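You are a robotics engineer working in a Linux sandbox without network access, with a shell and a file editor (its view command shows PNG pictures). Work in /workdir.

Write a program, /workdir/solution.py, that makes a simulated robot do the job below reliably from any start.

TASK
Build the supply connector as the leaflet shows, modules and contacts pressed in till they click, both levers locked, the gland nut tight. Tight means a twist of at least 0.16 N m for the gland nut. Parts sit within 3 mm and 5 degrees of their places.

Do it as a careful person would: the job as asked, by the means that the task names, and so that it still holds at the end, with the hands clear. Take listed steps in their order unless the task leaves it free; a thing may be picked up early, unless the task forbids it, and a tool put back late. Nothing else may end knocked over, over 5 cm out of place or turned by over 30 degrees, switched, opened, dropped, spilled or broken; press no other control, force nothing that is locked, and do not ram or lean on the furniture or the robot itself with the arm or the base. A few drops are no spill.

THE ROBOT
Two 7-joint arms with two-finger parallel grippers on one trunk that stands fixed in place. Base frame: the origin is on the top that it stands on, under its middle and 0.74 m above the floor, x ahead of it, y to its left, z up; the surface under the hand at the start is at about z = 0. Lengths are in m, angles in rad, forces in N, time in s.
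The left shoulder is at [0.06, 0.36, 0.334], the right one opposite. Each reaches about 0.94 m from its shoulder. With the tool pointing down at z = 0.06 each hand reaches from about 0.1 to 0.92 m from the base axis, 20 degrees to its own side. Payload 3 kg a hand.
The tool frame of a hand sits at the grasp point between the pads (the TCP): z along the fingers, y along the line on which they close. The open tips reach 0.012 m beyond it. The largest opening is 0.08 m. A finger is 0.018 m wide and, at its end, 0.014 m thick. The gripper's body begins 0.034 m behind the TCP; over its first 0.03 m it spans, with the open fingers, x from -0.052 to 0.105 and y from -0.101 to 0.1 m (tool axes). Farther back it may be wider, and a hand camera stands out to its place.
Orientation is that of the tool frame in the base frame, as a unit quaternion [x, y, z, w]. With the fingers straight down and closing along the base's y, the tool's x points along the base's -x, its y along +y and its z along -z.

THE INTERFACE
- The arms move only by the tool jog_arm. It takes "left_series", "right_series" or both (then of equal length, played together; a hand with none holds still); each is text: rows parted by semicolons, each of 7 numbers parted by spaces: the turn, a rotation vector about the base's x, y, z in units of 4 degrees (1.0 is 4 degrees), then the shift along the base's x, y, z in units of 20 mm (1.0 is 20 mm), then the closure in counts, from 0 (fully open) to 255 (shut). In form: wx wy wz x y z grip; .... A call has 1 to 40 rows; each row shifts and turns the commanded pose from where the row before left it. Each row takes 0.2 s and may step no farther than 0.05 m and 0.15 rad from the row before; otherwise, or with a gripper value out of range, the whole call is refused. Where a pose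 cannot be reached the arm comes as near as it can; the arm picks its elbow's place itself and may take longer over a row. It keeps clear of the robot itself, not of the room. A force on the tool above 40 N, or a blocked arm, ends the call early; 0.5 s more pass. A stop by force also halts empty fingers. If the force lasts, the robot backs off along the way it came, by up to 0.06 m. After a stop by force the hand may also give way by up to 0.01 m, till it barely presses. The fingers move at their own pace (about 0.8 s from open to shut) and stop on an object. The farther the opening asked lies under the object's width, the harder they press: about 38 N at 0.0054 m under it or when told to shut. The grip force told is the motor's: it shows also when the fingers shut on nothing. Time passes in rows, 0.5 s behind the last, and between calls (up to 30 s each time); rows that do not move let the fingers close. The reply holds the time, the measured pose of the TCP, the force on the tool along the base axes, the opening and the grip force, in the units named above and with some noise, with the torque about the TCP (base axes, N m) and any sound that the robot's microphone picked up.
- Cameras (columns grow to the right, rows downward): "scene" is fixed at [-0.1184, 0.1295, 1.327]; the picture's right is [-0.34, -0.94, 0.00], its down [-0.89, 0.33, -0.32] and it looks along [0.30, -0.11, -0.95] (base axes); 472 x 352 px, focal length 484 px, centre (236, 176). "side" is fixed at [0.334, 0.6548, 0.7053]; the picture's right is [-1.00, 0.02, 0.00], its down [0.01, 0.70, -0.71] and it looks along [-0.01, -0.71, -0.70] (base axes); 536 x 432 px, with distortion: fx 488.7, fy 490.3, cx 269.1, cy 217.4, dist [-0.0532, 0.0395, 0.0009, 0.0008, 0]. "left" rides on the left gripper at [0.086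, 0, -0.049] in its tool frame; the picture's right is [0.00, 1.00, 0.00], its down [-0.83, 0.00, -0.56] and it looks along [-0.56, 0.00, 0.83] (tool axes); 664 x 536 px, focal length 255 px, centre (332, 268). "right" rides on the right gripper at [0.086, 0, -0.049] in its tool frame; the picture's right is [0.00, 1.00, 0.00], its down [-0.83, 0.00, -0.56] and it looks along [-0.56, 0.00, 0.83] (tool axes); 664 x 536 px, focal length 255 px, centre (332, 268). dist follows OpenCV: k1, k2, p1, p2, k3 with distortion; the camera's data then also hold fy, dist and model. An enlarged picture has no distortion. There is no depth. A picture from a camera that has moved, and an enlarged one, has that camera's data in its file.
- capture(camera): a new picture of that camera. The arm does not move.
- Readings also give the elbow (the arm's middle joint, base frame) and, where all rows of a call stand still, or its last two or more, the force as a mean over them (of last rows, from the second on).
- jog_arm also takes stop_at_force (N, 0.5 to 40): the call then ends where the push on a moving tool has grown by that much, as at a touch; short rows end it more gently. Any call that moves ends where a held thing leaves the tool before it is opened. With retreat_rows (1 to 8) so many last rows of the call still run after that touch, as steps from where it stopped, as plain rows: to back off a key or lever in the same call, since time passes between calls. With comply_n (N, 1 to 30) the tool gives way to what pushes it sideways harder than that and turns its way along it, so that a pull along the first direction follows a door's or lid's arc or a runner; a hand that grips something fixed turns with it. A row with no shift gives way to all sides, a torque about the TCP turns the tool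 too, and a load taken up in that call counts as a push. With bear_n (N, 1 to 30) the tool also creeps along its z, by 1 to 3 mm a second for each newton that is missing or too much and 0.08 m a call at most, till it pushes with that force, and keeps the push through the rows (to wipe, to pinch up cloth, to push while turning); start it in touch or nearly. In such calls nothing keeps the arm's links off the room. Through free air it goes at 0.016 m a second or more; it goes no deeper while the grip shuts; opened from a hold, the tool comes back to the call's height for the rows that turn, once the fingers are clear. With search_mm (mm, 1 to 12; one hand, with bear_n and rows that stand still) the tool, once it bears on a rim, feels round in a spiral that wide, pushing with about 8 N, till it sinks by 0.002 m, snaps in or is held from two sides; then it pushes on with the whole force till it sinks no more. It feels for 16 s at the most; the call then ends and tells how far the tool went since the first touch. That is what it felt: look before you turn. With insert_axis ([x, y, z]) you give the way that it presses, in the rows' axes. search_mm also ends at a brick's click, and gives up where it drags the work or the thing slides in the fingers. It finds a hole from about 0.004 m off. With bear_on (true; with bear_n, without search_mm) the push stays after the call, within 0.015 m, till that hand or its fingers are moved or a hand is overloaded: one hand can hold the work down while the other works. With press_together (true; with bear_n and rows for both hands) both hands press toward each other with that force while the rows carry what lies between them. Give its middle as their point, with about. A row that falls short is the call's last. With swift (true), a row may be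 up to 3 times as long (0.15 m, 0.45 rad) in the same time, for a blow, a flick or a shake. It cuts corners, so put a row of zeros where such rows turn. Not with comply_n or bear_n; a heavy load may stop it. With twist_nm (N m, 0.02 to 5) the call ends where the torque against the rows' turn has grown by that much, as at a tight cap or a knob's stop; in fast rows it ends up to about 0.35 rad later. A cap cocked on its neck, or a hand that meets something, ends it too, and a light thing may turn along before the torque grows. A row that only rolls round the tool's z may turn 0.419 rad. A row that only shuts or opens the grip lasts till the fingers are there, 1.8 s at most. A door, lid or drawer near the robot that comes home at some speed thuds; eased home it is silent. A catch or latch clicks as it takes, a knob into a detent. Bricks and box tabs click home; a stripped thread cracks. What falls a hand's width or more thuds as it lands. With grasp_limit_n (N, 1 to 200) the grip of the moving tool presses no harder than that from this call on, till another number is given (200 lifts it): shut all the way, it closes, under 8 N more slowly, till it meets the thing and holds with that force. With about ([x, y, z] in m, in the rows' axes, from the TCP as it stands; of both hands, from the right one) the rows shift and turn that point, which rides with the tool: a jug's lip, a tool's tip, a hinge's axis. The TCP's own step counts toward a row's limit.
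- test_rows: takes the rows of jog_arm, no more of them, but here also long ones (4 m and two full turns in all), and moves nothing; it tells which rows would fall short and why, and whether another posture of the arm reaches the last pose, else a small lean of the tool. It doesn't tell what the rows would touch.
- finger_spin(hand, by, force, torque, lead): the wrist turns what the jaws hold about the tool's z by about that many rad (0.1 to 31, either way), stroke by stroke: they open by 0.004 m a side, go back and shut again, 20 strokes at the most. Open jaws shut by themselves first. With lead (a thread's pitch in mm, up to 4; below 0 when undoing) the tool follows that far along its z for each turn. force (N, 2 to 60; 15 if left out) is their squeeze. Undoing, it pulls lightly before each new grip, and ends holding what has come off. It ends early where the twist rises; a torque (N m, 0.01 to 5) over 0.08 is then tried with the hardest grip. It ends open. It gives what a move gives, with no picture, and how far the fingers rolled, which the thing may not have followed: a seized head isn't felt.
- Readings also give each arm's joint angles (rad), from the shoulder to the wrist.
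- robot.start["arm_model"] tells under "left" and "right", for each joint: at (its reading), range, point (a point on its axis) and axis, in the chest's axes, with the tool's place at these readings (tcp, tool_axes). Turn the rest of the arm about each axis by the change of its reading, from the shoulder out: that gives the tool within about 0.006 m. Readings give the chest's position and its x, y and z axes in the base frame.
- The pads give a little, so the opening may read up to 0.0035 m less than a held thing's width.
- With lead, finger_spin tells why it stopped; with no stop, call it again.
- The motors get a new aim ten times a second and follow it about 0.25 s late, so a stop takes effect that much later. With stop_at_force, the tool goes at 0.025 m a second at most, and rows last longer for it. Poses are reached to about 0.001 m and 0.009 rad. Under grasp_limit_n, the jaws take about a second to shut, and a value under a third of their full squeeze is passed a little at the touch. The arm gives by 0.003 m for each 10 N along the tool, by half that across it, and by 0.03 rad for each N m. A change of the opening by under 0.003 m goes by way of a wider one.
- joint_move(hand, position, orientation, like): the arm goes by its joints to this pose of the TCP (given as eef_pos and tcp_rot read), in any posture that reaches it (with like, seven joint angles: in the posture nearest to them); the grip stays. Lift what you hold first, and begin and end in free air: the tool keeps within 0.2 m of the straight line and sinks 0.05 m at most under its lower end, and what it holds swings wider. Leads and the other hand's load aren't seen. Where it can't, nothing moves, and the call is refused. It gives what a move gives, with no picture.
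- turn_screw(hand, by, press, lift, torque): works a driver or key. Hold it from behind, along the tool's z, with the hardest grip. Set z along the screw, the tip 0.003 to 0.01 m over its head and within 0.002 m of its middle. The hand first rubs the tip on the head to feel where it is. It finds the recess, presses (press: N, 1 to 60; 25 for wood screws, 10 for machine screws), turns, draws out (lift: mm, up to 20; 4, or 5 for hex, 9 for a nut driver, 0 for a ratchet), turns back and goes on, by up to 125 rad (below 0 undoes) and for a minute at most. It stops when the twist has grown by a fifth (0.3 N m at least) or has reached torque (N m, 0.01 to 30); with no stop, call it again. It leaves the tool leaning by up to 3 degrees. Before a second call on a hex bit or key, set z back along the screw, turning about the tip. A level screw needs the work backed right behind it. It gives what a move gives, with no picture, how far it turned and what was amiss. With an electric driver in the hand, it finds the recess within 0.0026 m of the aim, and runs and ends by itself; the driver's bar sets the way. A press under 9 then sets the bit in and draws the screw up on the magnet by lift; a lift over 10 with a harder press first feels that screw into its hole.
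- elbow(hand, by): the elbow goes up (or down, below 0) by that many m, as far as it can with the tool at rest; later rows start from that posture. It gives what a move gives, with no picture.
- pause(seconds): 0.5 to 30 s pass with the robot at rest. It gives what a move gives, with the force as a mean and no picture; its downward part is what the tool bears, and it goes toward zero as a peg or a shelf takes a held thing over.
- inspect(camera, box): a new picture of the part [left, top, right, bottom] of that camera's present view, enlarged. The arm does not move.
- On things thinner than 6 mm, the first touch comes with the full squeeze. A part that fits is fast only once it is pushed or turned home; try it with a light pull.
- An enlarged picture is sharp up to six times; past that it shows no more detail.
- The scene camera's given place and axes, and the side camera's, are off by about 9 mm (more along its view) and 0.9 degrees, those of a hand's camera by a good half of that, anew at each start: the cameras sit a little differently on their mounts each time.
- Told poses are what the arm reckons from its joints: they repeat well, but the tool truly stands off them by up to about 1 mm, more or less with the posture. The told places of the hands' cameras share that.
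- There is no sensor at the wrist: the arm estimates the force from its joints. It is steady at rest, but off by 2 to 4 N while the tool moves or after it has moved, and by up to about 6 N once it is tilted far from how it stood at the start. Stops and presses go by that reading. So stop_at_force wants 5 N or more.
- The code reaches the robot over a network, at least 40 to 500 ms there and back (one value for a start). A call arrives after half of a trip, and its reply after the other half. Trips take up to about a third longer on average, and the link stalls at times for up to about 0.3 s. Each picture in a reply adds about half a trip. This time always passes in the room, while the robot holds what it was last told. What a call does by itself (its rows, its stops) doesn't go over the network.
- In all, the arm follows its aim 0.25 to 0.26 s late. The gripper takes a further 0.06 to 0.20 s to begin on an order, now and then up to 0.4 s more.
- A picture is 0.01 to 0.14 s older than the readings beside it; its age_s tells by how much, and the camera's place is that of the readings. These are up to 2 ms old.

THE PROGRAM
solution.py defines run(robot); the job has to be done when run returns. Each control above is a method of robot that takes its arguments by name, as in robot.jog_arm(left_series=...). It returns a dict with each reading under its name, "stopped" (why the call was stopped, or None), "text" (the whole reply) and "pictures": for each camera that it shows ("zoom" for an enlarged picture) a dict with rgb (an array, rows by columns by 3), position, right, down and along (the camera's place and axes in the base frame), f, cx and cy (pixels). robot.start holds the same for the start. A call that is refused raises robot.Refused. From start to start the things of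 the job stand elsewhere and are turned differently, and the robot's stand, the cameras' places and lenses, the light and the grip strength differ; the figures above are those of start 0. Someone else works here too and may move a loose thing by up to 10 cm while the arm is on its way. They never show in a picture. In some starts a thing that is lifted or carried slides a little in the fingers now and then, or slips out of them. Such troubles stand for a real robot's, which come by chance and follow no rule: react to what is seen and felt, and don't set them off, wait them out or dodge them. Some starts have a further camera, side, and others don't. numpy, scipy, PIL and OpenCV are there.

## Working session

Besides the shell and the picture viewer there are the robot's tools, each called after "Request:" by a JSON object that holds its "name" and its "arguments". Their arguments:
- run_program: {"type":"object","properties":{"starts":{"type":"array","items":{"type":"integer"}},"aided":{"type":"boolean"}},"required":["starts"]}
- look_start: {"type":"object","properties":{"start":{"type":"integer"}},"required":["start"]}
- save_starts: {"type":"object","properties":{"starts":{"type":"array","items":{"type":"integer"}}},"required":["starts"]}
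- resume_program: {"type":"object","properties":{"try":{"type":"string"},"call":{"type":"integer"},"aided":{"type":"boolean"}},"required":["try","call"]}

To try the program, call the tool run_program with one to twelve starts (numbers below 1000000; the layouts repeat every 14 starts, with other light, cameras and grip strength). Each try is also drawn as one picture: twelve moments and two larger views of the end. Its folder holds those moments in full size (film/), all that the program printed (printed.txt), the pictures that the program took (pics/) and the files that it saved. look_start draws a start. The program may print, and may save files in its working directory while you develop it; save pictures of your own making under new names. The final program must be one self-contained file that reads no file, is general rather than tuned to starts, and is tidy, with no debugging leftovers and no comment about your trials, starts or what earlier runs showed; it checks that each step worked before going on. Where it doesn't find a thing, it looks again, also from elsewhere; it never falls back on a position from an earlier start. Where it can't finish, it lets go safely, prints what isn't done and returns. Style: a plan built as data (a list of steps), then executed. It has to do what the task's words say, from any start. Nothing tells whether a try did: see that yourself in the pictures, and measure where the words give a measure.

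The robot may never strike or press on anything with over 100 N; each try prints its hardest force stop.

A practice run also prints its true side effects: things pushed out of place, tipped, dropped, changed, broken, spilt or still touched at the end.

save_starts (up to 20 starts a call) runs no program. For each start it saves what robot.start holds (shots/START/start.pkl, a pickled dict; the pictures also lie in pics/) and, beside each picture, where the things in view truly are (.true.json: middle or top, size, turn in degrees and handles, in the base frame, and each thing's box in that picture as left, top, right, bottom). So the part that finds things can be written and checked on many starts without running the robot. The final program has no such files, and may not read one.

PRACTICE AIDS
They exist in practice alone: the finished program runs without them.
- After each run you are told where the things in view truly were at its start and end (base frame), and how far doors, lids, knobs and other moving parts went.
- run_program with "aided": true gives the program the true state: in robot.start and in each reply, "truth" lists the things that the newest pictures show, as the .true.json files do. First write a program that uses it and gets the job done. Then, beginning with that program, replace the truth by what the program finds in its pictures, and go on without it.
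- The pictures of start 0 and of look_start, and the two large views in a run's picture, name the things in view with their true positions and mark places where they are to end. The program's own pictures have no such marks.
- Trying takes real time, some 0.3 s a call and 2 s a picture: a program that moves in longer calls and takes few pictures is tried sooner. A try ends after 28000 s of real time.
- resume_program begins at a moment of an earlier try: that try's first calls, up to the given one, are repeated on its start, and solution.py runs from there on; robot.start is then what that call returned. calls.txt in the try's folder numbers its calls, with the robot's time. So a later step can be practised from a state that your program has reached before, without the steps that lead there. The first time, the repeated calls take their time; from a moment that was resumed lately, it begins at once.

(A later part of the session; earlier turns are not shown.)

View /workdir/w/v.png

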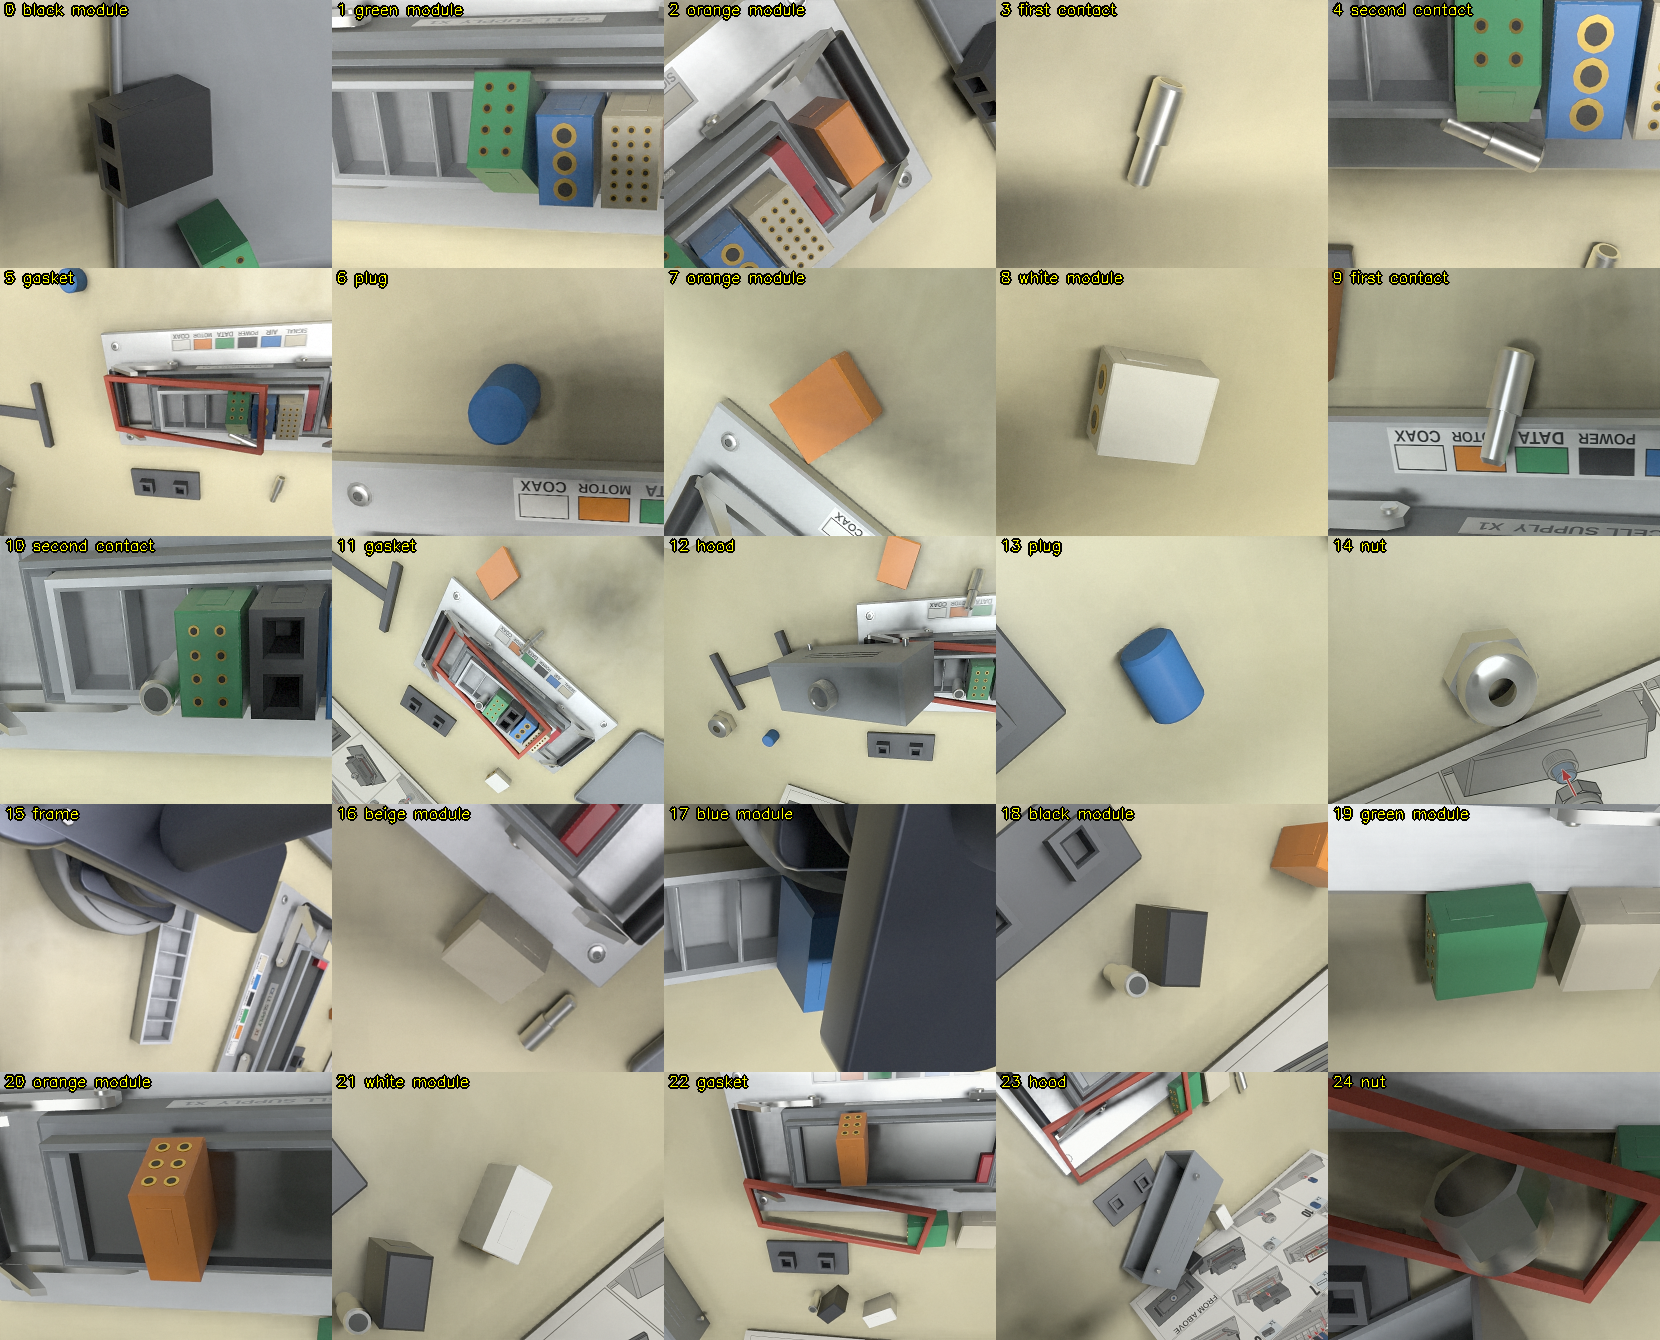

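```bash
cd /workdir/runs; for f in $(grep -l "slipped out" 0[2-5]*/calls.log 2>/dev/null); do case $f in 057*|058*|059*|060*) continue;; esac; echo "== $f"; grep -n -B3 "slipped out" $f | grep -v "view" | cut -c1-190 | sed 's/ q \[.*\]//' ; done 2>/dev/null | head -120
```

```text
== 039_start54/calls.log
17-held gasket moved [-12.3   0.5   9.7] [-0.  -9.8  0.2] 0.67 218
18-368 t=579.4 joint_move left {} p [ 200.1 -280.    78.5] F [-1.0, 2.0, 0.7] open 0.0 g 0.9 drift 1.58 stops so far: 1, the hardest at 
19-369 t=580.9 pause right {'seconds': 0.8} p [ 534.8 -360.   846.8] F [0.4, -2.0, -1.0] open 35.6 g 0.0  stops so far: 1, the hardest at 40 N
20:Trouble with the gasket on the housing: the gasket slipped out of the fingers
== 041_start76/calls.log
660-
661-Trouble with the gasket on the housing: the gasket does not sit in the fingers as it should
662-359 t=636.0 jog_arm right {'right_series': 5} p [ 159.9 -492.8  128.8] F [0.9, -0.6, -1.2] open 0.0 g 0.1  
663:While clearing the right hand: the gasket slipped out of the fingers
--
751-409 t=718.5 jog_arm right {'right_series': 5} p [ 256.5 -192.   126. ] F [0.7, -0.7, -1.2] open 43.6 g 0.1  stopped in row 5 (right hand): the held thing left the tool; the commanded pos
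752-410 t=720.1 pause right {'seconds': 0.8} p [ 256.6 -192.   125.8] F [0.3, -1.3, -1.1] open 19.8 g 0.1  
753-411 t=724.9 joint_move right {} p [ 503.  -233.7  229. ] F [-0.2, -1.0, 1.1] open 0.0 g 6.4 drift 0.15 
754:While clearing the right hand: the gasket slipped out of the fingers
== 041_start77/calls.log
763-
764-Trouble with the gasket on the housing: the gasket does not sit in the fingers as it should
765-420 t=700.7 jog_arm left {'left_series': 5} p [ 319.8 -357.2  128.6] F [1.8, -1.2, 0.5] open 0.0 g 11.6  
766:While clearing the left hand: the gasket slipped out of the fingers
== 041_start82/calls.log
818-
819-Trouble with the gasket on the housing: the left arm was stopped: stopped (left hand): the held thing left the tool; the commanded pose is now the measured one
820-430 t=699.4 jog_arm left {'left_series': 5} p [257.4 -75.3 174.4] F [0.3, 0.9, 0.8] open 0.0 g 9.0  
821:While clearing the left hand: the gasket slipped out of the fingers
--
874-
875-Trouble with the gasket on the housing: the gasket does not sit in the fingers as it should
876-465 t=765.0 jog_arm left {'left_series': 5} p [256.2 -54.6 162.8] F [1.2, -0.1, 0.4] open 0.0 g 16.2  
877:While clearing the left hand: the gasket slipped out of the fingers
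--
968-518 t=849.0 jog_arm left {'left_series': 5} p [ 256.8 -101.9  103.7] F [2.3, 0.0, 2.3] open 22.0 g 0.5  stopped in row 3 (left hand): the held thing left the tool; the commanded pose is 
969-519 t=850.5 pause right {'seconds': 0.8} p [ 535.5 -359.4  846.6] F [1.3, 2.1, 3.0] open 34.4 g 0.1  
970-
971:Trouble with the gasket on the housing: the gasket slipped out of the fingers
--
1027-While clearing the right hand: the right arm was stopped: stopped (right hand): the held thing left the tool; the commanded pose is now the measured one
1028-555 t=918.5 jog_arm right {'right_series': 3} p [316.6 -43.4 172.3] F [0.1, 0.6, 0.3] open 12.4 g 0.1  right hand out of reach, approached as far as the arm can: row 1 (row 1: joint 5, 
1029-556 t=920.0 pause right {'seconds': 0.8} p [316.6 -43.5 172.3] F [0.2, 0.8, 0.4] open 0.0 g 24.1  
1030:While clearing the right hand: the gasket slipped out of the fingers
--
1077-
1078-Trouble with the gasket on the housing: the gasket does not sit in the fingers as it should
1079-585 t=973.6 jog_arm left {'left_series': 5} p [ 421.3 -135.6  125.1] F [-0.3, -0.7, 0.7] open 0.0 g 2.7  
1080:While clearing the left hand: the gasket slipped out of the fingers
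--
1117-
1118-Trouble with the gasket on the housing: the gasket cannot be brought there as it is held
1119-608 t=1015.0 jog_arm right {'right_series': 5} p [ 427.4 -127.7  124. ] F [0.5, -0.6, -0.6] open 0.0 g 0.0  stops so far: 1, the hardest at 40 N
1120:While clearing the right hand: the gasket slipped out of the fingers
== 048_start86/calls.log
354-177 t=305.8 joint_move right {} p [ 216.5 -127.8  154.9] F [-1.0, 0.1, 0.6] open 0.0 g 28.8 drift 0.02 stopped (right hand): the held
355-178 t=307.4 pause right {'seconds': 0.8} p [ 216.6 -127.8  154.9] F [-0.8, -0.2, 0.3] open 0.0 g 28.6  
356-
357:Trouble with the black module in the frame: the black module slipped out of the fingers
== 048_start88/calls.log
924-Trouble with the gasket on the housing: the gasket cannot be brought there as it is held
925-515 t=793.5 jog_arm right {'right_series': 5} p [ 175.3 -484.8  120.6] F [-0.3, -0.1, 0.0] open 23.9 g 0.1  right hand out of reach, approached as far as the arm can: row 4 (row 4: joint
926-516 t=794.8 pause right {'seconds': 0.8} p [ 175.3 -484.8  120.6] F [-0.5, -0.6, -0.3] open 0.0 g 0.1  
927:While clearing the right hand: the gasket slipped out of the fingers
--
974-Trouble with the gasket on the housing: the gasket cannot be brought there as it is held
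975-548 t=849.5 jog_arm right {'right_series': 5} p [ 183.8 -503.3  112.4] F [0.5, -0.2, -0.5] open 0.0 g 28.1  right hand out of reach, approached as far as the arm can: row 3 (row 3: joint
976-549 t=850.9 pause right {'seconds': 0.8} p [ 183.9 -503.3  112.2] F [0.7, 0.0, 0.1] open 0.0 g 28.4  
977:While clearing the right hand: the gasket slipped out of the fingers
== 050_start88/calls.log
37-EXC from [-0.211, 0.147, -0.794, 2.744, -2.862, -0.572, -0.086] to [0.033, 0.008, -0.481, 2.387, -2.155, -0.179, -0.017]  feet links ['335@0', '379@0', '228@0', '169@0'] hand 79@0 stand l
38-391 t=571.6 joint_move right {} p [ 361.7 -516.   141.9] F [-0.2, 0.3, 1.8] open 23.6 g 0.0 drift 0.02 stopped (right hand): the h
39-392 t=572.9 pause right {'seconds': 0.8} p [ 361.9 -515.9  141.6] F [-0.3, 0.6, 0.9] open 0.0 g 0.0  
40:While clearing the right hand: the gasket slipped out of the fingers
== 053_start100/calls.log
543-288 t=498.9 joint_move left {} p [378.3  47.5 106.7] F [-0.7, 1.0, 1.1] open 0.0 g 26.9 drift 0.21 stopped (left hand): the held thi
544-289 t=500.5 pause right {'seconds': 0.8} p [ 534.8 -359.9  847.4] F [0.2, 2.5, 0.4] open 33.4 g 0.1  
545-
546:Trouble with the first contact in the black module: the first contact slipped out of the fingers
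== 053_start104/calls.log
698-363 t=585.8 joint_move right {} p [ 302.2 -521.3  143.8] F [-0.7, 0.9, -0.1] open 27.5 g 0.1 drift 0.17 stopped (right hand): the 
699-364 t=587.2 pause right {'seconds': 0.8} p [ 302.3 -521.3  143.7] F [-0.6, 0.9, -0.2] open 2.3 g 0.1  
700-
701:Trouble with the gasket on the housing: the gasket slipped out of the fingers
--
752-pick gasket ('right', '[ 0. 20. 14.] yaw -90.00 tilt 180.00', 73, np.float64(10.9), Nudge(skew=0.0, offset=0.0, leeway=0.0))
753-pick gasket ('left', '[  0. -20.  14.] yaw 90.00 tilt 180.00', 73, np.float64(8.2), Nudge(skew=0.0, offset=0.0, leeway=0.0))
754-395 t=651.0 joint_move right {} p [ 325.3 -132.9  196.9] F [1.5, 2.2, 1.3] open 0.9 g 0.0 drift 0.01 
755:While clearing the right hand: the gasket slipped out of the fingers
== 053_start99/calls.log
409-gripped 29.7 [-0.0373 -0.078   0.1878]
410-209 t=342.8 jog_arm left {'left_series': 5} p [113.8 -32.3  85.8] F [-0.2, 1.3, -1.8] open 0.0 g 18.3  stops so far: 1, the hardest at 40 N
411-
412:Trouble with the green module in the frame: the green module slipped out of the fingers
```

```bash
cd /workdir; cat src/h_grasps.py
```

```text
# ------------------------------------------------------------------ grasps

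HOVER = 0.055
LEANS = np.radians([0, 15, 30, 35, 40, 45, 50, 60, 75, 90, 105, 120, 130, 135, 140, 145, 150, 165, 180])
PLAYS = np.array([16, 10, 6, 4]) * MM      # by how much the fingers open wider than a part that they take
LETTING_GO = 4 * MM


def spots(xs, ys, zs, cost=lambda x, y, z: 0):
    return [(x, y, z, cost(x, y, z)) for x, y, z in product(xs, ys, zs)]


# For each kind: closing lines, each with the width and with places for the middle of the pads and their costs.
# All is in mm and in the part's axes.
GRIPS = {
    "frame": [(X, 38.6, spots([0], range(-56, 57, 14), (20, 22, 9), lambda x, y, z: abs(y) / 30 + abs(z - 20) / 5)),
              (Y, 43.2, spots([0], [0], [19], lambda x, y, z: 3))],
    "module": [(X, 30, spots([0], (-5.5, 0, 5.5), (10, 20, 27, 32), lambda x, y, z: abs(y) / 5 + abs(z - 27) / 6)),
               (Y, 18, spots((-6, 0, 6), [0], (10, 20, 30), lambda x, y, z: 2 + abs(x) / 6)),
               (Z, 36, spots([0], (-5.5, 5.5), [18]))],
    "contact": [(X, 11, spots([0], (0, -4, 4, -6, 6, -8, 8), (24, 28, 32), lambda x, y, z: y * y / 16 + abs(z - 28) / 6)),
                (X, 8, spots([0], (-7, 7, -9, 9), [5], lambda x, y, z: 9)), (Z, 34, spots((-5.5, -8), [0], [17]))],
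    "gasket": [(X, 57.2, spots([0], (-24, -20, -10, 10, 20, 24), (6.5, 8, 9.5, 10.5), lambda x, y, z: abs(y) / 15 + z - 6.5)),
               (Y, 5.2, spots((-10, 0, 10), (-79.5, 79.5), (7, 10.5), lambda x, y, z: abs(x) / 10 + z - 3)),
               (X, 5.2, spots((-26, 26), (-30, 0, 30), (7, 10.5), lambda x, y, z: abs(y) / 30 + z - 3))],
    "hood": [(X, 55.4, spots([0], range(-36, 37, 12), [52], lambda x, y, z: abs(y) / 10)),
             *[(rot(Z, yaw * DEG) @ X, 27.8, spots([0], [0], (77, 80), lambda x, y, z: z / 3 - 23)) for yaw in range(0, 180, 30)]],
    "plug": [(X, 18.8, spots([0], (-5, 0, 5), (12, 18, 23), lambda x, y, z: abs(y) / 2.5 + abs(z - 23) / 6)),
             (Z, 24, spots([-3], [0], [12]))],
    "nut": [(X, 34, spots([0], (-5, 0, 5), (8, 11.5, 14), lambda x, y, z: abs(y) / 2 + abs(z - 11.5) / 3)),
            (Y, 39.3, spots([0], [0], [9], lambda x, y, z: 4)), (Z, 26, spots([0], [0], [13]))],
}


@dataclass
class Grasp:
    tool: Pose          # in the part's axes
    width: float
    cost: float = 0.0
    openings: tuple = (0, np.inf)       # between which the fingers get past the part


@dataclass
class Goals:
    """Poses that a part may be brought to, each with a surcharge.

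    It comes down to them from the height of its approach; with none, it is above them already.
    """
    poses: list
    surcharges: np.ndarray
    approach: float


@dataclass(frozen=True)
class Nudge:
    """By how much the hand stands off a grasp where there is no room for it; the closing fingers bring the part along."""
    skew: float = 0.0       # about the vertical
    offset: float = 0.0     # along the closing line
    leeway: float = 0.0     # how much of the safety margin round the hand's body is given up

    def apply(self, p, R):
        R = rot(Z, self.skew) @ R
        return p + R[..., 1] * self.offset, R

    def tool(self, pose):
        return Pose(*self.apply(pose.p, pose.R))


NUDGES = sorted((Nudge(skew * DEG, offset * MM, leeway * MM)
                 for skew, offset, leeway in product((0, 17, -17, 30, -30), (0, 12, -12, 26, -26), (0, 4))),
                key=lambda nudge: (nudge.leeway, abs(nudge.skew) + 30 * abs(nudge.offset)))


@dataclass
class Pick:
    """How a hand takes a part."""
    hand: str
    grasp: Grasp
    nudge: Nudge
    pose: Pose          # the part's, among those in which it looks the same
    opening: float
    postures: np.ndarray
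    cost: float


def shows_both_ends(held):
    """Whether the hand's camera has both ends of a gasket in its picture."""
    ends = (CAMERA.inv() * held)(np.array([[0, 86, 6], [0, -86, 6]]) * MM)
    return (np.abs(ends[:, 1]) < ends[:, 2]).all()


@cache
def grasps(kind):
    """The grasps in which the hand's body keeps off the part, the cheapest first."""
    def gap(tool, spheres):
        return (SHAPES[kind].solids.distance(tool(spheres[:, :3])) - spheres[:, 3]).min()

    found = []
    for line, width, places in GRIPS[kind]:
        by_the_ends = line is Z
        leans = np.unique([LEANS, -LEANS]) if SHAPES[kind].symmetry or not by_the_ends else [0]
        for (*spot, cost), lean, closing in product(places, leans, (line, -line)):
            along = rot(line, lean) @ (X if by_the_ends else -Z)
            tool = Pose(np.array(spot) * MM - along * PAD_MIDDLE, np.c_[np.cross(closing, along), closing, along])
            openings = [opening for opening in width * MM + PLAYS if all(
                gap(backed(tool, back), finger_spheres(opening)) > 0.7 * MM for back in (0, 8 * MM, 16 * MM))]
            if openings and gap(tool, HAND_SPHERES) > 2 * MM:
                widest = WIDEST if openings[0] == width * MM + PLAYS[0] else openings[0]
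                cost += (6 if by_the_ends else 3 * abs(lean)) + 3 * (kind == "gasket" and not shows_both_ends(tool.inv()))
                found.append(Grasp(tool, width * MM, cost, (openings[-1], widest)))
    return sorted(found, key=lambda grasp: grasp.cost)


def twins(thing, pose):
    """The poses in which a thing looks the same; a round one has its x level in the first."""
    if thing.shape.symmetry == 0:
        pose = pose * Pose(R=rot(Z, np.arctan2(-pose.R[2, 0], pose.R[2, 1] + 1e-9)))
    angles = np.linspace(0, 2 * np.pi, thing.shape.symmetry or 24, endpoint=False)
    poses = look_alikes(thing.shape, pose) if thing.kind in ("gasket", "plug") else [pose]
    return [pose * Pose(R=rot(Z, angle)) for pose in poses for angle in angles]


def backed(tool, distance=HOVER):
    return tool.shifted(-tool.R[:, 2] * distance)


def room_costs(space, options, poses, play, nudge=None, leeway=0.0):
    """What it costs for want of room to use each grasp (rows) on a part at each of some poses; inf if it can't be.

    The hand leaves straight up. To take a part (with a nudge, which may be none at all) it comes along its fingers.
    """
    part_p, part_R = np.array([pose.p for pose in poses]), np.array([pose.R for pose in poses])
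    p = part_p + np.einsum("kij,nj->nki", part_R, [grasp.tool.p for grasp in options])
    p, R = (nudge or Nudge()).apply(p, part_R @ np.array([grasp.tool.R for grasp in options])[:, None])
    wider, leeway = (play + 2 * abs(nudge.offset), nudge.leeway) if nudge else (play, leeway)
    checks = [(0, 0, wider), (0, 0, -MM), (0.4 * HOVER, 0, LETTING_GO)]
    checks += [(0, 0.4 * HOVER, wider), (0, HOVER, wider)] * bool(nudge)
    widths = np.array([[grasp.width] for grasp in options])
    possible = np.array([[not nudge or grasp.openings[0] <= grasp.width + wider <= grasp.openings[1]] for grasp in options])
    slack = np.where(possible & (R[..., 2, 2] < -0.4) & (np.abs(R[..., 2, 1]) < 0.4), ROOMY, -1)
    for width, (up, back, extra) in product(np.unique(widths), checks):
        rows = (widths == width) & (slack > 0)
        if rows.any():
            there = space.tool_slack(p[rows] + Z * up - R[rows][..., 2] * back, R[rows], width + extra, leeway)
            slack[rows] = np.minimum(slack[rows], there)
    return np.where(slack > 0, MM / (np.abs(slack) + MM) + 4 * np.abs(R[..., 2, 1]) + 1 + R[..., 2, 2], np.inf)


def handiest(cell, space, tools, costs, approach=None, start=None):
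    """Cost and number of the best of some tool poses that an arm can come to, and its postures on the way there.

    It comes down from a height, or else along its fingers.
    """
    best = np.inf, None, None
    for k in np.argsort(costs)[:24]:
        if costs[k] < best[0] - 0.5:
            way = [tools[k].shifted(Z * (approach or HOVER))] + [backed(tools[k])] * (approach is None)
            q, cost = cell.ranked(space.hand, *space.postures_along([tools[k], *way]), start)
            if len(q) and costs[k] + 0.5 * cost[0] < best[0]:
                best = costs[k] + 0.5 * cost[0], k, q
    return best


def plan_pick(cell, thing, goals, nudge=Nudge()):
    """The handiest way to take a thing so that it can be brought to one of some goals; None if there is none."""
    starts, random = twins(thing, thing.pose), np.random.default_rng(cell.tries)
    if not goals.approach:
        starts = [min(starts, key=lambda pose: pose.gap(goals.poses[0])[1])]
    spaces = {hand: cell.space(hand, [thing], other_at_rest=True) for hand in HANDS}
    whims = dict(zip(HANDS, random.uniform(0, max(cell.tries - 1, 0), 2)))
    plays = PLAYS[:2] if nudge.skew else PLAYS
    best_cost, best, options = np.inf, None, grasps(thing.kind)
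    for first in range(0, len(options), 40):
        batch = [grasp for grasp in options[first:first + 40] if grasp.cost < best_cost - 1.5]
        if not batch:
            break
        taking = np.stack([room_costs(spaces["left"], batch, starts, play, nudge) + 0.7 * k
                           for k, play in enumerate(plays)], 2)
        usable = np.flatnonzero(np.isfinite(taking).any((1, 2)))
        if not len(usable):
            continue
        batch, taking = [batch[n] for n in usable], taking[usable]
        leaving = room_costs(spaces["left"], batch, goals.poses, LETTING_GO) + goals.surcharges
        own = [grasp.cost + 2 * cell.failed_grasps.count(grasp.cost) for grasp in batch]
        own += random.uniform(0, max(cell.tries - 1, 0), len(batch))
        least = own + taking.min((1, 2)) + leaving.min(1)
        for n, hand in product(np.argsort(least)[:12], HANDS):
            if least[n] + whims[hand] < best_cost - 1.5:
                grasp, space = batch[n], spaces[hand]
                tools = [nudge.tool(pose * grasp.tool) for pose in starts]
                cost, k, q = handiest(cell, space, tools, taking[n].min(1), start=REST_POSTURE)
                if cost < np.inf:
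                    tools = [pose * grasp.tool for pose in goals.poses]
                    cost += own[n] + whims[hand] + handiest(cell, space, tools, leaving[n], goals.approach, q[0])[0]
                if cost < best_cost:
                    opening = grasp.width + plays[taking[n, k].argmin()] + 2 * abs(nudge.offset)
                    best_cost, best = cost, Pick(hand, grasp, nudge, starts[k], opening, q, cost)
    DEBUG("pick", thing.name, best and (best.hand, show(best.grasp.tool), round(best.opening * 1e3), round(best_cost, 1), nudge))
    return best


def plan_delivery(cell, hand, goals):
    """The number of the best goal for the part as it sits in the fingers, and the postures above it; or Nones."""
    thing, held = cell.loads[hand]
    space, grasp = cell.space(hand, [thing]), Grasp(held.inv(), max(cell.opening(hand), thing.width))
    safe, tight = (room_costs(space, [grasp], goals.poses, LETTING_GO, leeway=leeway)[0] for leeway in (0, 2.5 * MM))
    costs = np.minimum(safe, tight + 3) + goals.surcharges
    return handiest(cell, space, [pose * grasp.tool for pose in goals.poses], costs, goals.approach)[1:]


def ways_to_lie(thing):
    """The attitudes in which a part may be put down, the most useful first."""
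    if thing.kind == "contact":
        return [ON_FACE, np.eye(3)]
    return [np.eye(3), *SORTS[thing.kind].tumbles, UPSIDE_DOWN]


def free_spots(cell, thing):
    """Goals for putting a thing down on open bench."""
    solids = cell.solids([thing]) + FEET + STAND + COLUMNS
    places = np.array(list(product(np.arange(0.2, 0.49, 0.02), cell.housing.p[1] + np.arange(-0.44, 0.45, 0.02), [0.004])))
    room = solids.distance(places, 0.2) - thing.shape.radius
    merit = np.minimum(room, 0.08) - 0.04 * np.linalg.norm(places - thing.middle, axis=1)
    poses, surcharges, drops = [], [], (0, 4, 8) if thing.kind == "gasket" else (0, 4)
    for _ in range(4):
        k = merit.argmax()
        for (rank, attitude), yaw in product(enumerate(ways_to_lie(thing)), np.arange(12) * 30 * DEG):
            for spin in (0, np.pi) if attitude[2, 2] < 0.9 else (0,):
                pose = resting(thing.shape, rot(Z, yaw) @ attitude @ rot(Z, spin)).shifted(places[k] * [1, 1, 0])
                if solids.distance(pose(thing.shape.skin), 0.02).min() > 8 * MM:
                    poses += [pose.shifted(Z * drop * MM) for drop in drops]
                    surcharges += [5 * rank + 20 * (0.08 - merit[k]) + drop for drop in drops]
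        merit = merit - 0.05 * (np.linalg.norm(places - places[k], axis=1) < 0.12)
    return Goals(poses or [thing.pose], np.array(surcharges or [0.0]), HOVER)
```

```bash
cd /workdir; cat src/i_skills.py
```

```text
# ---------------------------------------------------------------- handling

@dataclass
class Fitting:
    """How a kind of part goes in. Heights count from its seat, in mm."""
    clear: float        # where it is free of everything
    mouth: float        # where it first meets its guide
    guided: float       # where it may be let go at the latest
    force: float        # how hard it is pressed home, in N
    pads: tuple         # for each press with the fingertips, the places (mm) where they may bear
    clicks: bool = False
    straddle: float = 0.0   # how far the fingers are open for that
    probes: tuple = (0,)    # where it is tried, along the camera's line of sight, before the hand feels round


FITTINGS = {
    "frame": Fitting(40, 9, 3, 8, ([(0, 41, 16.4)], [(0, -41, 16.4)])),
    "module": Fitting(52, 15, 7, 22, ([(0, 0, 36), (0, 3, 36), (0, -3, 36)],), True),
    "contact": Fitting(45, 16, 7, 25, ([(0, 0, 34), (3, 0, 34), (-3, 0, 34)],), True,
                       probes=(0, 2.2, -2.2, 4.4, -4.4, 0)),
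    "gasket": Fitting(80, 13, 7, 8, tuple([(0, side * y, 6) for y in (45, 35, 25)] for side in (1, -1)), straddle=0.049),
    "hood": Fitting(75, 7, 0, 10, ([(0, 45, 66)], [(0, -45, 66)])),
    "plug": Fitting(40, 14, 5, 8, ([(0, 0, 24)],)),
    "nut": Fitting(45, 8, 2, 5, ([(0, 0, 26)],)),
}
DOWN = [0.0, 0.0, -1.0]
SOFT_GRIP, FULL_GRIP = 2, 200      # N


def box_round(thing, margin, pose=None):
    """Corners of a box that holds a thing with a margin."""
    points = (pose or thing.pose)(thing.shape.skin)
    return (points[:, None] + margin * np.r_[np.eye(3), -np.eye(3)]).reshape(-1, 3)


def convincing(cell, thing, fit):
    """Whether enough of a thing's edges show; a contact mirrors its surroundings and shows fewer."""
    return fit.share > (0.3 if thing.kind == "contact" else 0.4) - 0.03 * min(cell.tries, 4) and fit.amount > 8


def look_in_hand(cell, hand):
    """Measures how the held part sits in the fingers."""
    thing, held = cell.loads[hand]
    if thing.gives:
        thing.squash = min((cell.opening(hand) + 1.2 * MM) / thing.width, 1)
    view = cell.look(hand, box_round(thing, 12 * MM, cell.tool(hand) * held))
    tool, others = cell.tool(hand), cell.solids()

    def fitted(shift, angle, pitch):
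        start = (tool * held).turned(tool.R[:, 1] * angle * DEG, tool(Z * PAD_MIDDLE)).shifted(shift * MM)
        ways = freedom(tool.R.T * np.array([[5], [1], [5]]) * MM, [tool.R[:, 1] * pitch * DEG])
        fit = fit_shape([view], thing.shape, start, ways, others, guesses=2)
        ways = freedom(np.eye(3) * 0.7 * MM, tool.R.T * np.array([[0.7], [min(pitch, 0.7)], [0.7]]) * DEG)
        return fit_shape([view], thing.shape, fit.pose, ways, others, guesses=0)

    # A contact's pitch is hard to tell from its distance, so it is taken to be as it was unless that clearly fits worse.
    pitch, lengthwise = (0.2, (tool * held).R[:, 2]) if thing.kind == "contact" else (7, tool.R[:, 0])
    fit = fitted(0 * Z, 0, pitch)
    shift, angle = fit.pose.gap(tool * held)
    for slides in ([(lengthwise * along, 0, pitch) for along in (-8, 8)],
                   [(-Z * drop, swing, 7) for drop in (0, 9) for swing in (-26, -13, 0, 13, 26)]):
        if fit.share < (0.35 if shift < 2 * MM and angle < 4 * DEG else 0.5):
            slid = max((fitted(*slide) for slide in slides), key=Fit.evidence)
            fit = slid if slid.evidence() > 1.5 * fit.evidence() + 5 else fit
    now = tool.inv() * fit.pose
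    if thing.gives and not shows_both_ends(held):
        now = now * Pose(-Y * (held.inv() * now).p[1])
    DEBUG("held", thing.name, "moved", ((now(thing.shape.middle) - held(thing.shape.middle)) * 1e3).round(1), (turn_of(now.R @ held.R.T) / DEG).round(1), "%.2f %d" % (fit.share, fit.amount))
    if not convincing(cell, thing, fit):
        raise Trouble(f"the {thing.name} does not sit in the fingers as it should")
    cell.loads[hand] = thing, now


def look_at_host(cell, hand, host):
    """Where a fitted thing stands as a camera sees it from where it is."""
    view = cell.look(hand, box_round(host, 3 * MM))
    return host_in(cell, hand, view, host)


def host_in(cell, hand, view, host):
    """Where a fitted thing stands in a view, going also by the parts that have clicked into it."""
    guests = [thing for thing in cell.things.values() if thing.latched_in == host.name]
    poses = [host.pose.inv() * guest.pose for guest in guests]
    shape = Shape(sum((guest.shape.solids.placed(pose) for guest, pose in zip(guests, poses)), host.shape.solids),
                  np.concatenate([host.shape.edges, *(pose(guest.shape.edges) for guest, pose in zip(guests, poses))]),
                  host.shape.barrels)
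    others = cell.solids([host, *guests])
    if cell.loads[hand]:
        others += cell.loads[hand][0].shape.solids.placed(cell.tool(hand) * cell.loads[hand][1])
    ways = freedom([X * 3 * MM, Y * 3.5 * MM, Z * 0.7 * MM], [Z * DEG])
    fit = fit_shape([view], shape, host.pose, ways, others, guesses=3)
    DEBUG("host", host.name, show(fit.pose), "moved", ((fit.pose.p - host.pose.p) * 1e3).round(1), "%.2f %d" % (fit.share, fit.amount))
    return fit.pose if fit.share > 0.3 and fit.amount > 25 else host.pose


def rise(cell, hand, height=HOVER):
    """Straight up from where the hand is, as far as the arm reaches."""
    cell.jog(hand, [cell.aims[hand].shifted(Z * height)], 0.07, rest=1)


def lift_out(cell, hand, height):
    """Lifts the part just gripped and looks how it sits; close to an arm's column it moves away from that first."""
    thing, start = cell.loads[hand][0], cell.aims[hand]
    offsets = np.concatenate([thing.pose(thing.shape.skin) - column.p for column, *_ in COLUMNS.items]) * [1, 1, 0]
    nearest = min(offsets, key=np.linalg.norm)
    away = unit(nearest) * max(0.1 - np.linalg.norm(nearest), 0)
    detour = [start.shifted(away + Z * 12 * MM)] * bool(away.any())
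    cell.jog(hand, [*detour, start.shifted(away + Z * height)], 0.07, rest=1)
    try:
        look_in_hand(cell, hand)
    except Trouble:
        if thing.gives:
            cell.jog(hand, [*detour, start.shifted(Z * MM)], 0.025, stop_at_force=8)
            let_go(cell, hand)
            cell.lose(thing, "swung in the fingers and was put back")
        raise


def let_go(cell, hand):
    thing, held = cell.loads[hand]
    thing.pose, thing.squash, cell.loads[hand] = cell.tool(hand) * held, 1.0, None
    cell.aims[hand] = cell.tool(hand)
    cell.set_fingers(hand, max(cell.opening(hand), thing.width) + LETTING_GO, grasp_limit_n=FULL_GRIP)
    rise(cell, hand)


def take(cell, thing, pick, lift=HOVER):
    """Looks at a part from above it, grips it and lifts it."""
    hand, thing.pose, thing.width = pick.hand, pick.pose, pick.grasp.width
    cell.take_turn(hand)
    cell.set_fingers(hand, pick.opening, grasp_limit_n=FULL_GRIP)
    cell.go(hand, pick.postures)
    view = cell.look(hand, box_round(thing, 14 * MM))
    ways = freedom(np.diag([6, 6, 1.5]) * MM, [Z * min(10 * DEG, 6 * MM / thing.shape.radius)])
    fit = fit_shape([view], thing.shape, thing.pose, ways, cell.solids([thing]), guesses=3)
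    DEBUG("loose", thing.name, show(fit.pose), "moved", ((fit.pose.p - thing.pose.p) * 1e3).round(1), "%.2f %d" % (fit.share, fit.amount))
    if convincing(cell, thing, fit):
        thing.pose = fit.pose if thing.shape.symmetry or fit.pose.R[2, 2] < 0.99 else Pose(fit.pose.p, thing.pose.R)
    elif not thing.jammed:
        cell.lose(thing, "is not where it was")
    if np.linalg.norm(thing.middle - pick.pose(thing.shape.middle)) > 5 * MM:
        raise Trouble(f"the {thing.name} has shifted")
    grip = pick.nudge.tool(thing.pose * pick.grasp.tool)
    cell.settle(hand, backed(grip, 0.7 * HOVER), within=0.6 * MM)
    if cell.jog(hand, [grip], 0.025, rest=2, stop_at_force=8) and cell.tool(hand).gap(grip)[0] > 2.5 * MM:
        rise(cell, hand)
        cell.lose(thing, "was in the way of the fingers")
    width = cell.grip(hand, SOFT_GRIP if thing.gives else FULL_GRIP)
    DEBUG("gripped", round(width * 1e3, 1), (cell.tool(hand).p - grip.p) * 1e3)
    if not (0.3 * thing.width if thing.gives else max(thing.width - 4.5 * MM, 1.2 * MM)) < width < thing.width + 2.5 * MM:
        cell.set_fingers(hand, pick.opening, grasp_limit_n=FULL_GRIP)
        rise(cell, hand)
        cell.lose(thing, "was not between the fingers")
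    cell.loads[hand], thing.jammed = (thing, cell.tool(hand).inv() * grip * pick.grasp.tool.inv()), False
    cell.grasps_used.append(pick.grasp.cost)
    lift_out(cell, hand, lift)


def deliver(cell, hand, goals):
    """Brings the held part above the handiest of some goals; tells which."""
    number, q = plan_delivery(cell, hand, goals)
    if number is None:
        raise Trouble(f"the {cell.loads[hand][0].name} cannot be brought there as it is held")
    if goals.approach:
        cell.go(hand, q)
    return number


def stepping_stones(cell, hand):
    """Goals on open bench for the held part; if some are found from which it can go to its seat, the best of them."""
    thing = cell.loads[hand][0]
    goals, found = free_spots(cell, thing), []
    left = replace(goals, surcharges=goals.surcharges.copy())
    for _ in range(12 * bool(thing.seat)):
        number, _ = plan_delivery(cell, hand, left)
        if number is None or len(found) == 4:
            break
        goal = goals.poses[number]
        thing.pose = goal.shifted(-Z * thing.shape.solids.placed(goal).lowest())
        onward = plan_pick(cell, thing, seat_goals(thing, thing.seat))
        if onward:
            found.append((onward.cost + 0.5 * goals.surcharges[number], number))
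        shifts, angles = np.transpose([pose.gap(goal) for pose in goals.poses])
        left.surcharges += (shifts < 0.06) * np.where(angles < 0.6, 1000, 0.5)
    return Goals([goals.poses[min(found)[1]]], np.zeros(1), goals.approach) if found else goals


def put_down(cell, hand):
    """Sets the held part down on open bench."""
    thing = cell.loads[hand][0]
    goals = stepping_stones(cell, hand)
    goal = goals.poses[deliver(cell, hand, goals)]
    try:
        look_in_hand(cell, hand)
    except Lost:
        raise
    except Trouble:
        print(f"Putting the {thing.name} down by feel.")
    home = goal * cell.loads[hand][1].inv()
    cell.jog(hand, [home.shifted(Z * 0.02)], 0.06)
    cell.jog(hand, [home.shifted(-Z * MM)], 0.012, stop_at_force=6)
    let_go(cell, hand)
    thing.pose = goal.shifted(-Z * thing.shape.solids.placed(goal).lowest())


def regrip(cell, thing):
    """Moves a part that cannot go straight to its seat onto open bench, turning it upright as far as may be."""
    goals = free_spots(cell, thing)
    for nudge in NUDGES:
        pick = plan_pick(cell, thing, goals, nudge)
        if pick:
            take(cell, thing, pick)
            return put_down(cell, pick.hand)
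    cell.lose(thing, "cannot be gripped where it seems to lie")


# ----------------------------------------------------------------- fitting

def encircles(thing, seat):
    """Whether a part is the gasket and lies round the modules, where it must not be swung about."""
    offset = seat.inv() * thing.pose
    return thing.kind == "gasket" and np.hypot(*offset.p[:2]) < 0.02 and offset.p[2] < 0.05 and abs(offset.R[1, 1]) > 0.95


def seat_goals(thing, seat):
    fitting, there = FITTINGS[thing.kind], encircles(thing, seat)
    lifts = np.unique(np.linspace(0, fitting.guided, 4)) * MM
    poses = [twin.shifted(Z * lift) for twin in ([seat] if there else twins(thing, seat)) for lift in lifts]
    return Goals(poses, np.resize(lifts, len(poses)) / (4 * MM), 0.0 if there else fitting.clear * MM)


def line_up(cell, hand, host, seat, height):
    """Brings the held part to a height above its seat, by sight; returns the tool's pose for the seat itself."""
    for round_ in range(4):
        look_in_hand(cell, hand)
        home = look_at_host(cell, hand, host) * seat * cell.loads[hand][1].inv()
        miss = np.linalg.norm((home.p - cell.tool(hand).p)[:2])
        cell.settle(hand, home.shifted(Z * (height + 8 * MM * (round_ == 0))), 0.06)
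        if round_ and miss < 1.5 * MM:
            break
    return home


def insert(cell, hand, host, seat, lift):
    """Lowers the held part into its guide, down to a lift above its seat, and presses it home if that is none.

    Returns by how much the hand felt it too high; a soft part tells nothing.
    """
    thing = cell.loads[hand][0]
    fitting = FITTINGS[thing.kind]
    for _ in range(2):
        if thing.kind == "gasket":
            line_up(cell, hand, host, seat, 0.04)
        home = line_up(cell, hand, host, seat, (fitting.mouth + 4) * MM)

        def height():
            return cell.tool(hand).p[2] - home.p[2]

        depth = lift + 1.5 * MM if thing.kind == "gasket" else lift or -2 * MM
        inside = max(lift + 2.5 * MM, 0.5 * fitting.mouth * MM)
        for number, aside in enumerate(fitting.probes):
            aim = home.shifted(np.cross(home.R[:, 1], Z) * aside * MM)
            if number:
                rise(cell, hand, (fitting.mouth + 4) * MM - height())
                cell.settle(hand, aim.shifted(Z * (fitting.mouth + 4) * MM))
            cell.jog(hand, [aim.shifted(Z * depth)], 0.01, rest=2, stop_at_force=10 if fitting.force > 5 else 6)
            DEBUG("in", ((cell.tool(hand).p - home.p) * 1e3).round(1), cell.force(hand), "lift", lift * 1e3)
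            if height() < inside:
                break
        else:
            cell.jog(hand, [], rest=4, bear_n=min(fitting.force, 12), search_mm=4, insert_axis=DOWN)
            DEBUG("search", ((cell.tool(hand).p - home.p) * 1e3).round(1), cell.force(hand), cell.now["text"][-300:])
        if height() < inside:
            break
        rise(cell, hand, (fitting.mouth + 14) * MM - height())
    else:
        raise Trouble(f"the {thing.name} does not go in")
    if not lift and thing.kind not in ("gasket", "nut"):
        push_home(cell, hand, home, fitting)
    return np.inf if thing.kind == "gasket" else height()


def push_home(cell, hand, home, fitting):
    """Pushes straight down with the force for a fitting, and once more harder if that has to click and doesn't."""
    for force in (fitting.force, fitting.force + 7):
        cell.jog(hand, [cell.aims[hand].shifted(Z * (home.p[2] - cell.aims[hand].p[2] - force * 0.5 * MM))], 0.009,
                 rest=2, stop_at_force=force)
        DEBUG("push", force, ((cell.tool(hand).p - home.p) * 1e3).round(1), cell.force(hand), cell.clicks)
        if cell.clicks or not fitting.clicks:
            return


def excess_height(cell, hand, thing, host, seat):
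    """Looks by how much a part stands above its seat."""
    view = cell.look(hand, box_round(thing, 16 * MM))
    home, others, fits = host_in(cell, hand, view, host) * seat, cell.solids([thing]), []
    for height in np.arange(0, FITTINGS[thing.kind].mouth + 1, 5) * MM:
        ways = freedom([X * 0.8 * MM, Y * 0.8 * MM, Z * 4 * MM], [Z * DEG])
        fits.append(fit_shape([view], thing.shape, home.shifted(Z * height), ways, others))
    fit = max(fits, key=lambda fit: fit.share - 8 * abs(fit.pose.p[2] - home.p[2]))
    DEBUG("seated", thing.name, show(fit.pose), ((fit.pose.p - home.p) * 1e3).round(1), "%.2f %d" % (fit.share, fit.amount), "clicks", cell.clicks)
    if fit.share < 0.25:
        cell.lose(thing, "is not in its seat")
    return fit.pose.p[2] - home.p[2]


def reach(cell, tools, costs, opening, without, approach=HOVER):
    """Brings the handier hand above the best of some tool poses; returns the hand and the pose's number."""
    options = []
    for hand in HANDS:
        space = cell.space(hand, without, other_at_rest=True)
        slack = space.tool_slack(np.array([tool.p for tool in tools]), np.array([tool.R for tool in tools]), opening)
        costs_here = np.where(slack > 0, costs + MM / (np.abs(slack) + MM), np.inf)
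        options.append((*handiest(cell, space, tools, costs_here, approach), hand))
    _, number, q, hand = min(options, key=lambda option: option[0])
    if number is None:
        raise Trouble("no hand can get there")
    cell.take_turn(hand)
    cell.set_fingers(hand, opening, grasp_limit_n=FULL_GRIP)
    cell.go(hand, q)
    return hand, number


def press(cell, thing, host, seat):
    """Presses a part home with the fingertips; returns the hand and by how much each press found it too high."""
    fitting, heights = FITTINGS[thing.kind], []
    for spots in fitting.pads:
        yaws = np.array([90, 270] if fitting.straddle else [90, 270, 0, 180]) * DEG
        tips = [seat * Pose(np.array(spot) * MM + Z * FINGER_TIP, pointing_down(yaw)) for spot in spots for yaw in yaws]
        costs = np.repeat(np.arange(len(spots)), len(yaws))
        hand, number = reach(cell, [host.pose * tip.shifted(Z * MM) for tip in tips], costs, fitting.straddle, [thing])
        home = look_at_host(cell, hand, host) * tips[number]
        cell.settle(hand, home.shifted(Z * (fitting.mouth + 5) * MM))
        push_home(cell, hand, home, fitting)
        heights.append(cell.tool(hand).p[2] - home.p[2])
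        DEBUG("pressed", np.round(heights[-1] * 1e3, 1), cell.force(hand), cell.clicks)
        rise(cell, hand)
    return hand, np.array(heights)


def in_guide(thing, seat):
    """Whether a part stands in the mouth of its seat."""
    for twin in twins(thing, thing.pose):
        offset = seat.inv() * twin
        if (np.hypot(*offset.p[:2]) < 3 * MM and offset.p[2] < (FITTINGS[thing.kind].mouth - 2) * MM
                and seat.gap(twin)[1] < 12 * DEG):
            return True
    return False


def put_in(cell, thing, host, seat):
    """Takes a loose part to its seat and lets it go there; returns the hand and by how much it felt too high."""
    thing.seat = host.pose * seat
    goals = seat_goals(thing, thing.seat)
    for _ in range(3):
        pick = plan_pick(cell, thing, goals)
        if pick or not goals.approach:
            break
        regrip(cell, thing)
    if not pick:
        raise Trouble(f"no grip takes the {thing.name} to its seat")
    take(cell, thing, pick, HOVER if goals.approach else 0.02)
    goal = host.pose.inv() * goals.poses[deliver(cell, pick.hand, goals)]
    cell.clicks, lift = 0, round(goal.p[2] - seat.p[2], 4)
    felt = insert(cell, pick.hand, host, goal.shifted(-Z * lift), lift)
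    let_go(cell, pick.hand)
    return pick.hand, felt


def is_home(cell, hand, thing, host, seat, felt):
    """Whether a part that felt too high by so much is home: by its click, or else by sight."""
    if FITTINGS[thing.kind].clicks:
        return felt < 3 * MM if cell.clicks else felt < 1.2 * MM and cell.tries > 1
    leeway = 0.25 * MM * cell.tries
    return felt < 2 * MM + leeway and excess_height(cell, hand, thing, host, seat) < 3 * MM + 2 * leeway


def fit_part(cell, name, host_name, seat):
    """Puts a part into its seat on a host, presses it home and checks that it is."""
    if name not in cell.things:
        search(cell, cell.last_seen)
    if name not in cell.things:
        raise Trouble(f"the {name} is nowhere to be seen")
    thing, host = cell.things[name], cell.things[host_name]
    fitting, hand, felt = FITTINGS[thing.kind], None, np.inf
    if thing.jammed or not in_guide(thing, host.pose * seat):
        hand, felt = put_in(cell, thing, host, seat)
    thing.pose = host.pose * seat
    if not is_home(cell, hand, thing, host, seat, felt):
        hand, heights = press(cell, thing, host, seat)
        if heights.min() < -0.4 * MM * max(fitting.force, 8):
            cell.lose(thing, "is not in its seat")
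        if heights.max() > 5 * MM:
            thing.pose, thing.jammed = thing.pose.shifted(Z * heights.mean()), True
            look_closely(cell, thing)
        if thing.jammed or not is_home(cell, hand, thing, host, seat, heights.max()):
            raise Trouble(f"the {name} does not go home")
    thing.fitted, thing.latched_in = True, host_name * fitting.clicks


# ------------------------------------------------------- levers and the nut

def lever_path(base, name, R, angles):
    """Tool poses that keep the pads on a lever's roller at some angles; a hand that isn't level stays further back."""
    depth = PAD_MIDDLE + 0.025 * abs(R[2, 1])
    return [Pose((base * lever_pose(name, angle)).p - R[:, 2] * depth, R) for angle in angles]


def reach_lever(cell, lever, start):
    """Brings an open hand before a lever that is raised by an angle; returns the hand and its axes.

    Close to the foot of an arm the hand has to tip sideways.
    """
    outward, options = cell.housing.R @ rot(Z, LEVERS[lever.name]) @ Y, []
    for hand, lean, side, tip in product(HANDS, np.radians([25, 15, 35, 45, 55]), (1, -1), np.radians([0, 6, -6])):
        along, closing = -Z * np.cos(lean) - outward * np.sin(lean), side * np.cross(outward, Z)
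        R = np.c_[np.cross(closing, along), closing, along] @ rot(X, tip)
        path = lever_path(cell.housing, lever.name, R, np.linspace(LEVER_TRAVEL, start, 5))
        path = [backed(path[0], 0.04), *path, backed(path[-1])]
        space = cell.space(hand, [lever], other_at_rest=True)
        slack = space.tool_slack(np.array([tool.p for tool in path]), R, WIDEST, 5 * MM * bool(tip)).min()
        q, cost = cell.ranked(hand, *space.postures_along(path), REST_POSTURE) if slack > 0 else ((), ())
        if len(q):
            cost = 0.5 * cost[0] + 3 * abs(lean - 25 * DEG) + 30 * abs(tip) + 3 * MM / (slack + MM)
            options.append((cost, len(options), hand, R, q))
    if not options:
        raise Trouble(f"no hand can get at the {lever.name}")
    _, _, hand, R, q = sorted(options)[cell.tries // 2 % len(options)]
    DEBUG("lever", hand, R[:, 2], R[:, 1], [round(option[0], 1) for option in sorted(options)])
    cell.take_turn(hand)
    cell.set_fingers(hand, WIDEST, grasp_limit_n=FULL_GRIP)
    cell.go(hand, q)
    return hand, R


def grips_lever(cell, hand):
    return abs(cell.set_fingers(hand, 0) - LEVER_WIDTH) < 5 * MM


def lock_lever(cell, name):
    """Takes a lever by the ends of its roller, swings it up to its stop and feels that it stays there."""
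    lever, start = cell.things[name], (0, 1, 0, 0.5)[cell.tries % 4] * LEVER_TRAVEL
    hand, R = reach_lever(cell, lever, start)
    base = look_at_host(cell, hand, cell.things["housing"])
    angles = np.arange(start, LEVER_TRAVEL + 9 * DEG, 4 * DEG)
    path, locked = lever_path(base, name, R, angles), False
    cell.settle(hand, backed(path[0], 0.035))
    cell.jog(hand, [path[0]], 0.025, rest=2, stop_at_force=8)
    if cell.tool(hand).gap(path[0])[0] < 4 * MM and grips_lever(cell, hand):
        unloaded = cell.force(hand)
        stopped = (cell.jog(hand, path[:-4], 0.025, stop_at_force=30)
                   or cell.jog(hand, path[-4:], 0.008, rest=2, stop_at_force=20))
        angle = angles[np.argmin([cell.tool(hand).gap(tool)[0] for tool in path])]
        at_stop = stopped or np.linalg.norm(cell.force(hand) - unloaded) > 10
        DEBUG("swung", ((cell.tool(hand).p - path[-3].p) * 1e3).round(1), cell.force(hand), cell.opening(hand), angle / DEG, at_stop)
        lever.pose, cell.aims[hand] = cell.housing * lever_pose(name, min(angle, LEVER_TRAVEL)), cell.tool(hand)
        cell.set_fingers(hand, WIDEST)
        locked = at_stop and angle > LEVER_TRAVEL - 6 * DEG and grips_lever(cell, hand)
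    cell.set_fingers(hand, WIDEST)
    cell.jog(hand, [backed(cell.tool(hand), 0.04)], 0.06, rest=2)
    if not locked:
        raise Trouble(f"the {name} is not locked")


def nut_in(cell, hand, nut, hood):
    """Looks how the nut sits on the hood's thread."""
    view = cell.look(hand, box_round(nut, 0.03))
    base = host_in(cell, hand, view, hood)
    start = base * hood.pose.inv() * nut.pose
    ways = freedom([X * MM, Y * MM, Z * 5 * MM], [Z * 12 * DEG])
    fit = max((fit_shape([view], nut.shape, start * Pose(R=rot(Z, yaw * DEG)), ways, cell.solids([nut]), guesses=2)
               for yaw in (0, 20, -20)), key=lambda fit: fit.share)
    DEBUG("nut", show(base.inv() * fit.pose), "%.2f" % fit.share)
    if fit.share < 0.3:
        cell.lose(nut, "is not on the thread")
    return fit.pose, (base.inv() * fit.pose).p[2]


def tighten_nut(cell, seat, home, twist):
    """Screws the nut down from its seat on the thread to its home height, until it takes a twist."""
    if "nut" not in cell.things or not cell.things["nut"].fitted:
        fit_part(cell, "nut", "hood", seat)
    nut, hood = cell.things["nut"], cell.things["hood"]
    grip = Pose(Z * (11.5 * MM + PAD_MIDDLE), pointing_down(90 * DEG))
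    tools = [twin * grip for twin in twins(nut, nut.pose)]
    hand, number = reach(cell, tools, np.zeros(len(tools)), 0.052, [nut])
    pose, _ = nut_in(cell, hand, nut, hood)
    tool = min((twin * grip for twin in twins(nut, pose)), key=lambda tool: tool.gap(tools[number])[1])
    cell.settle(hand, tool.shifted(Z * 0.03))
    if cell.jog(hand, [tool], 0.025, rest=2, stop_at_force=8) and cell.tool(hand).gap(tool)[0] > 3 * MM:
        raise Trouble("the fingers do not get round the nut")
    tight = 0
    for _ in range(5):
        reply = cell.ask("finger_spin", hand=hand, by=3.0 if tight else 20.0, force=15, torque=twist, lead=1.5)
        DEBUG("spun", ((cell.tool(hand).p - tool.p) * 1e3).round(1), cell.joints(hand)[6], reply["text"][-400:])
        tight = tight + 1 if "rose to the torque" in reply["text"] else 0
        if tight == 2:
            break
    cell.aims[hand], cell.openings[hand] = cell.tool(hand), max(cell.opening(hand), 0.05)
    rise(cell, hand)
    _, height = nut_in(cell, hand, nut, hood)
    nut.pose = hood.pose * Pose(Z * np.clip(height, home, seat.p[2]))
    if tight < 2 or height > home + 2.2 * MM:
        raise Trouble("the nut is not tight")
```

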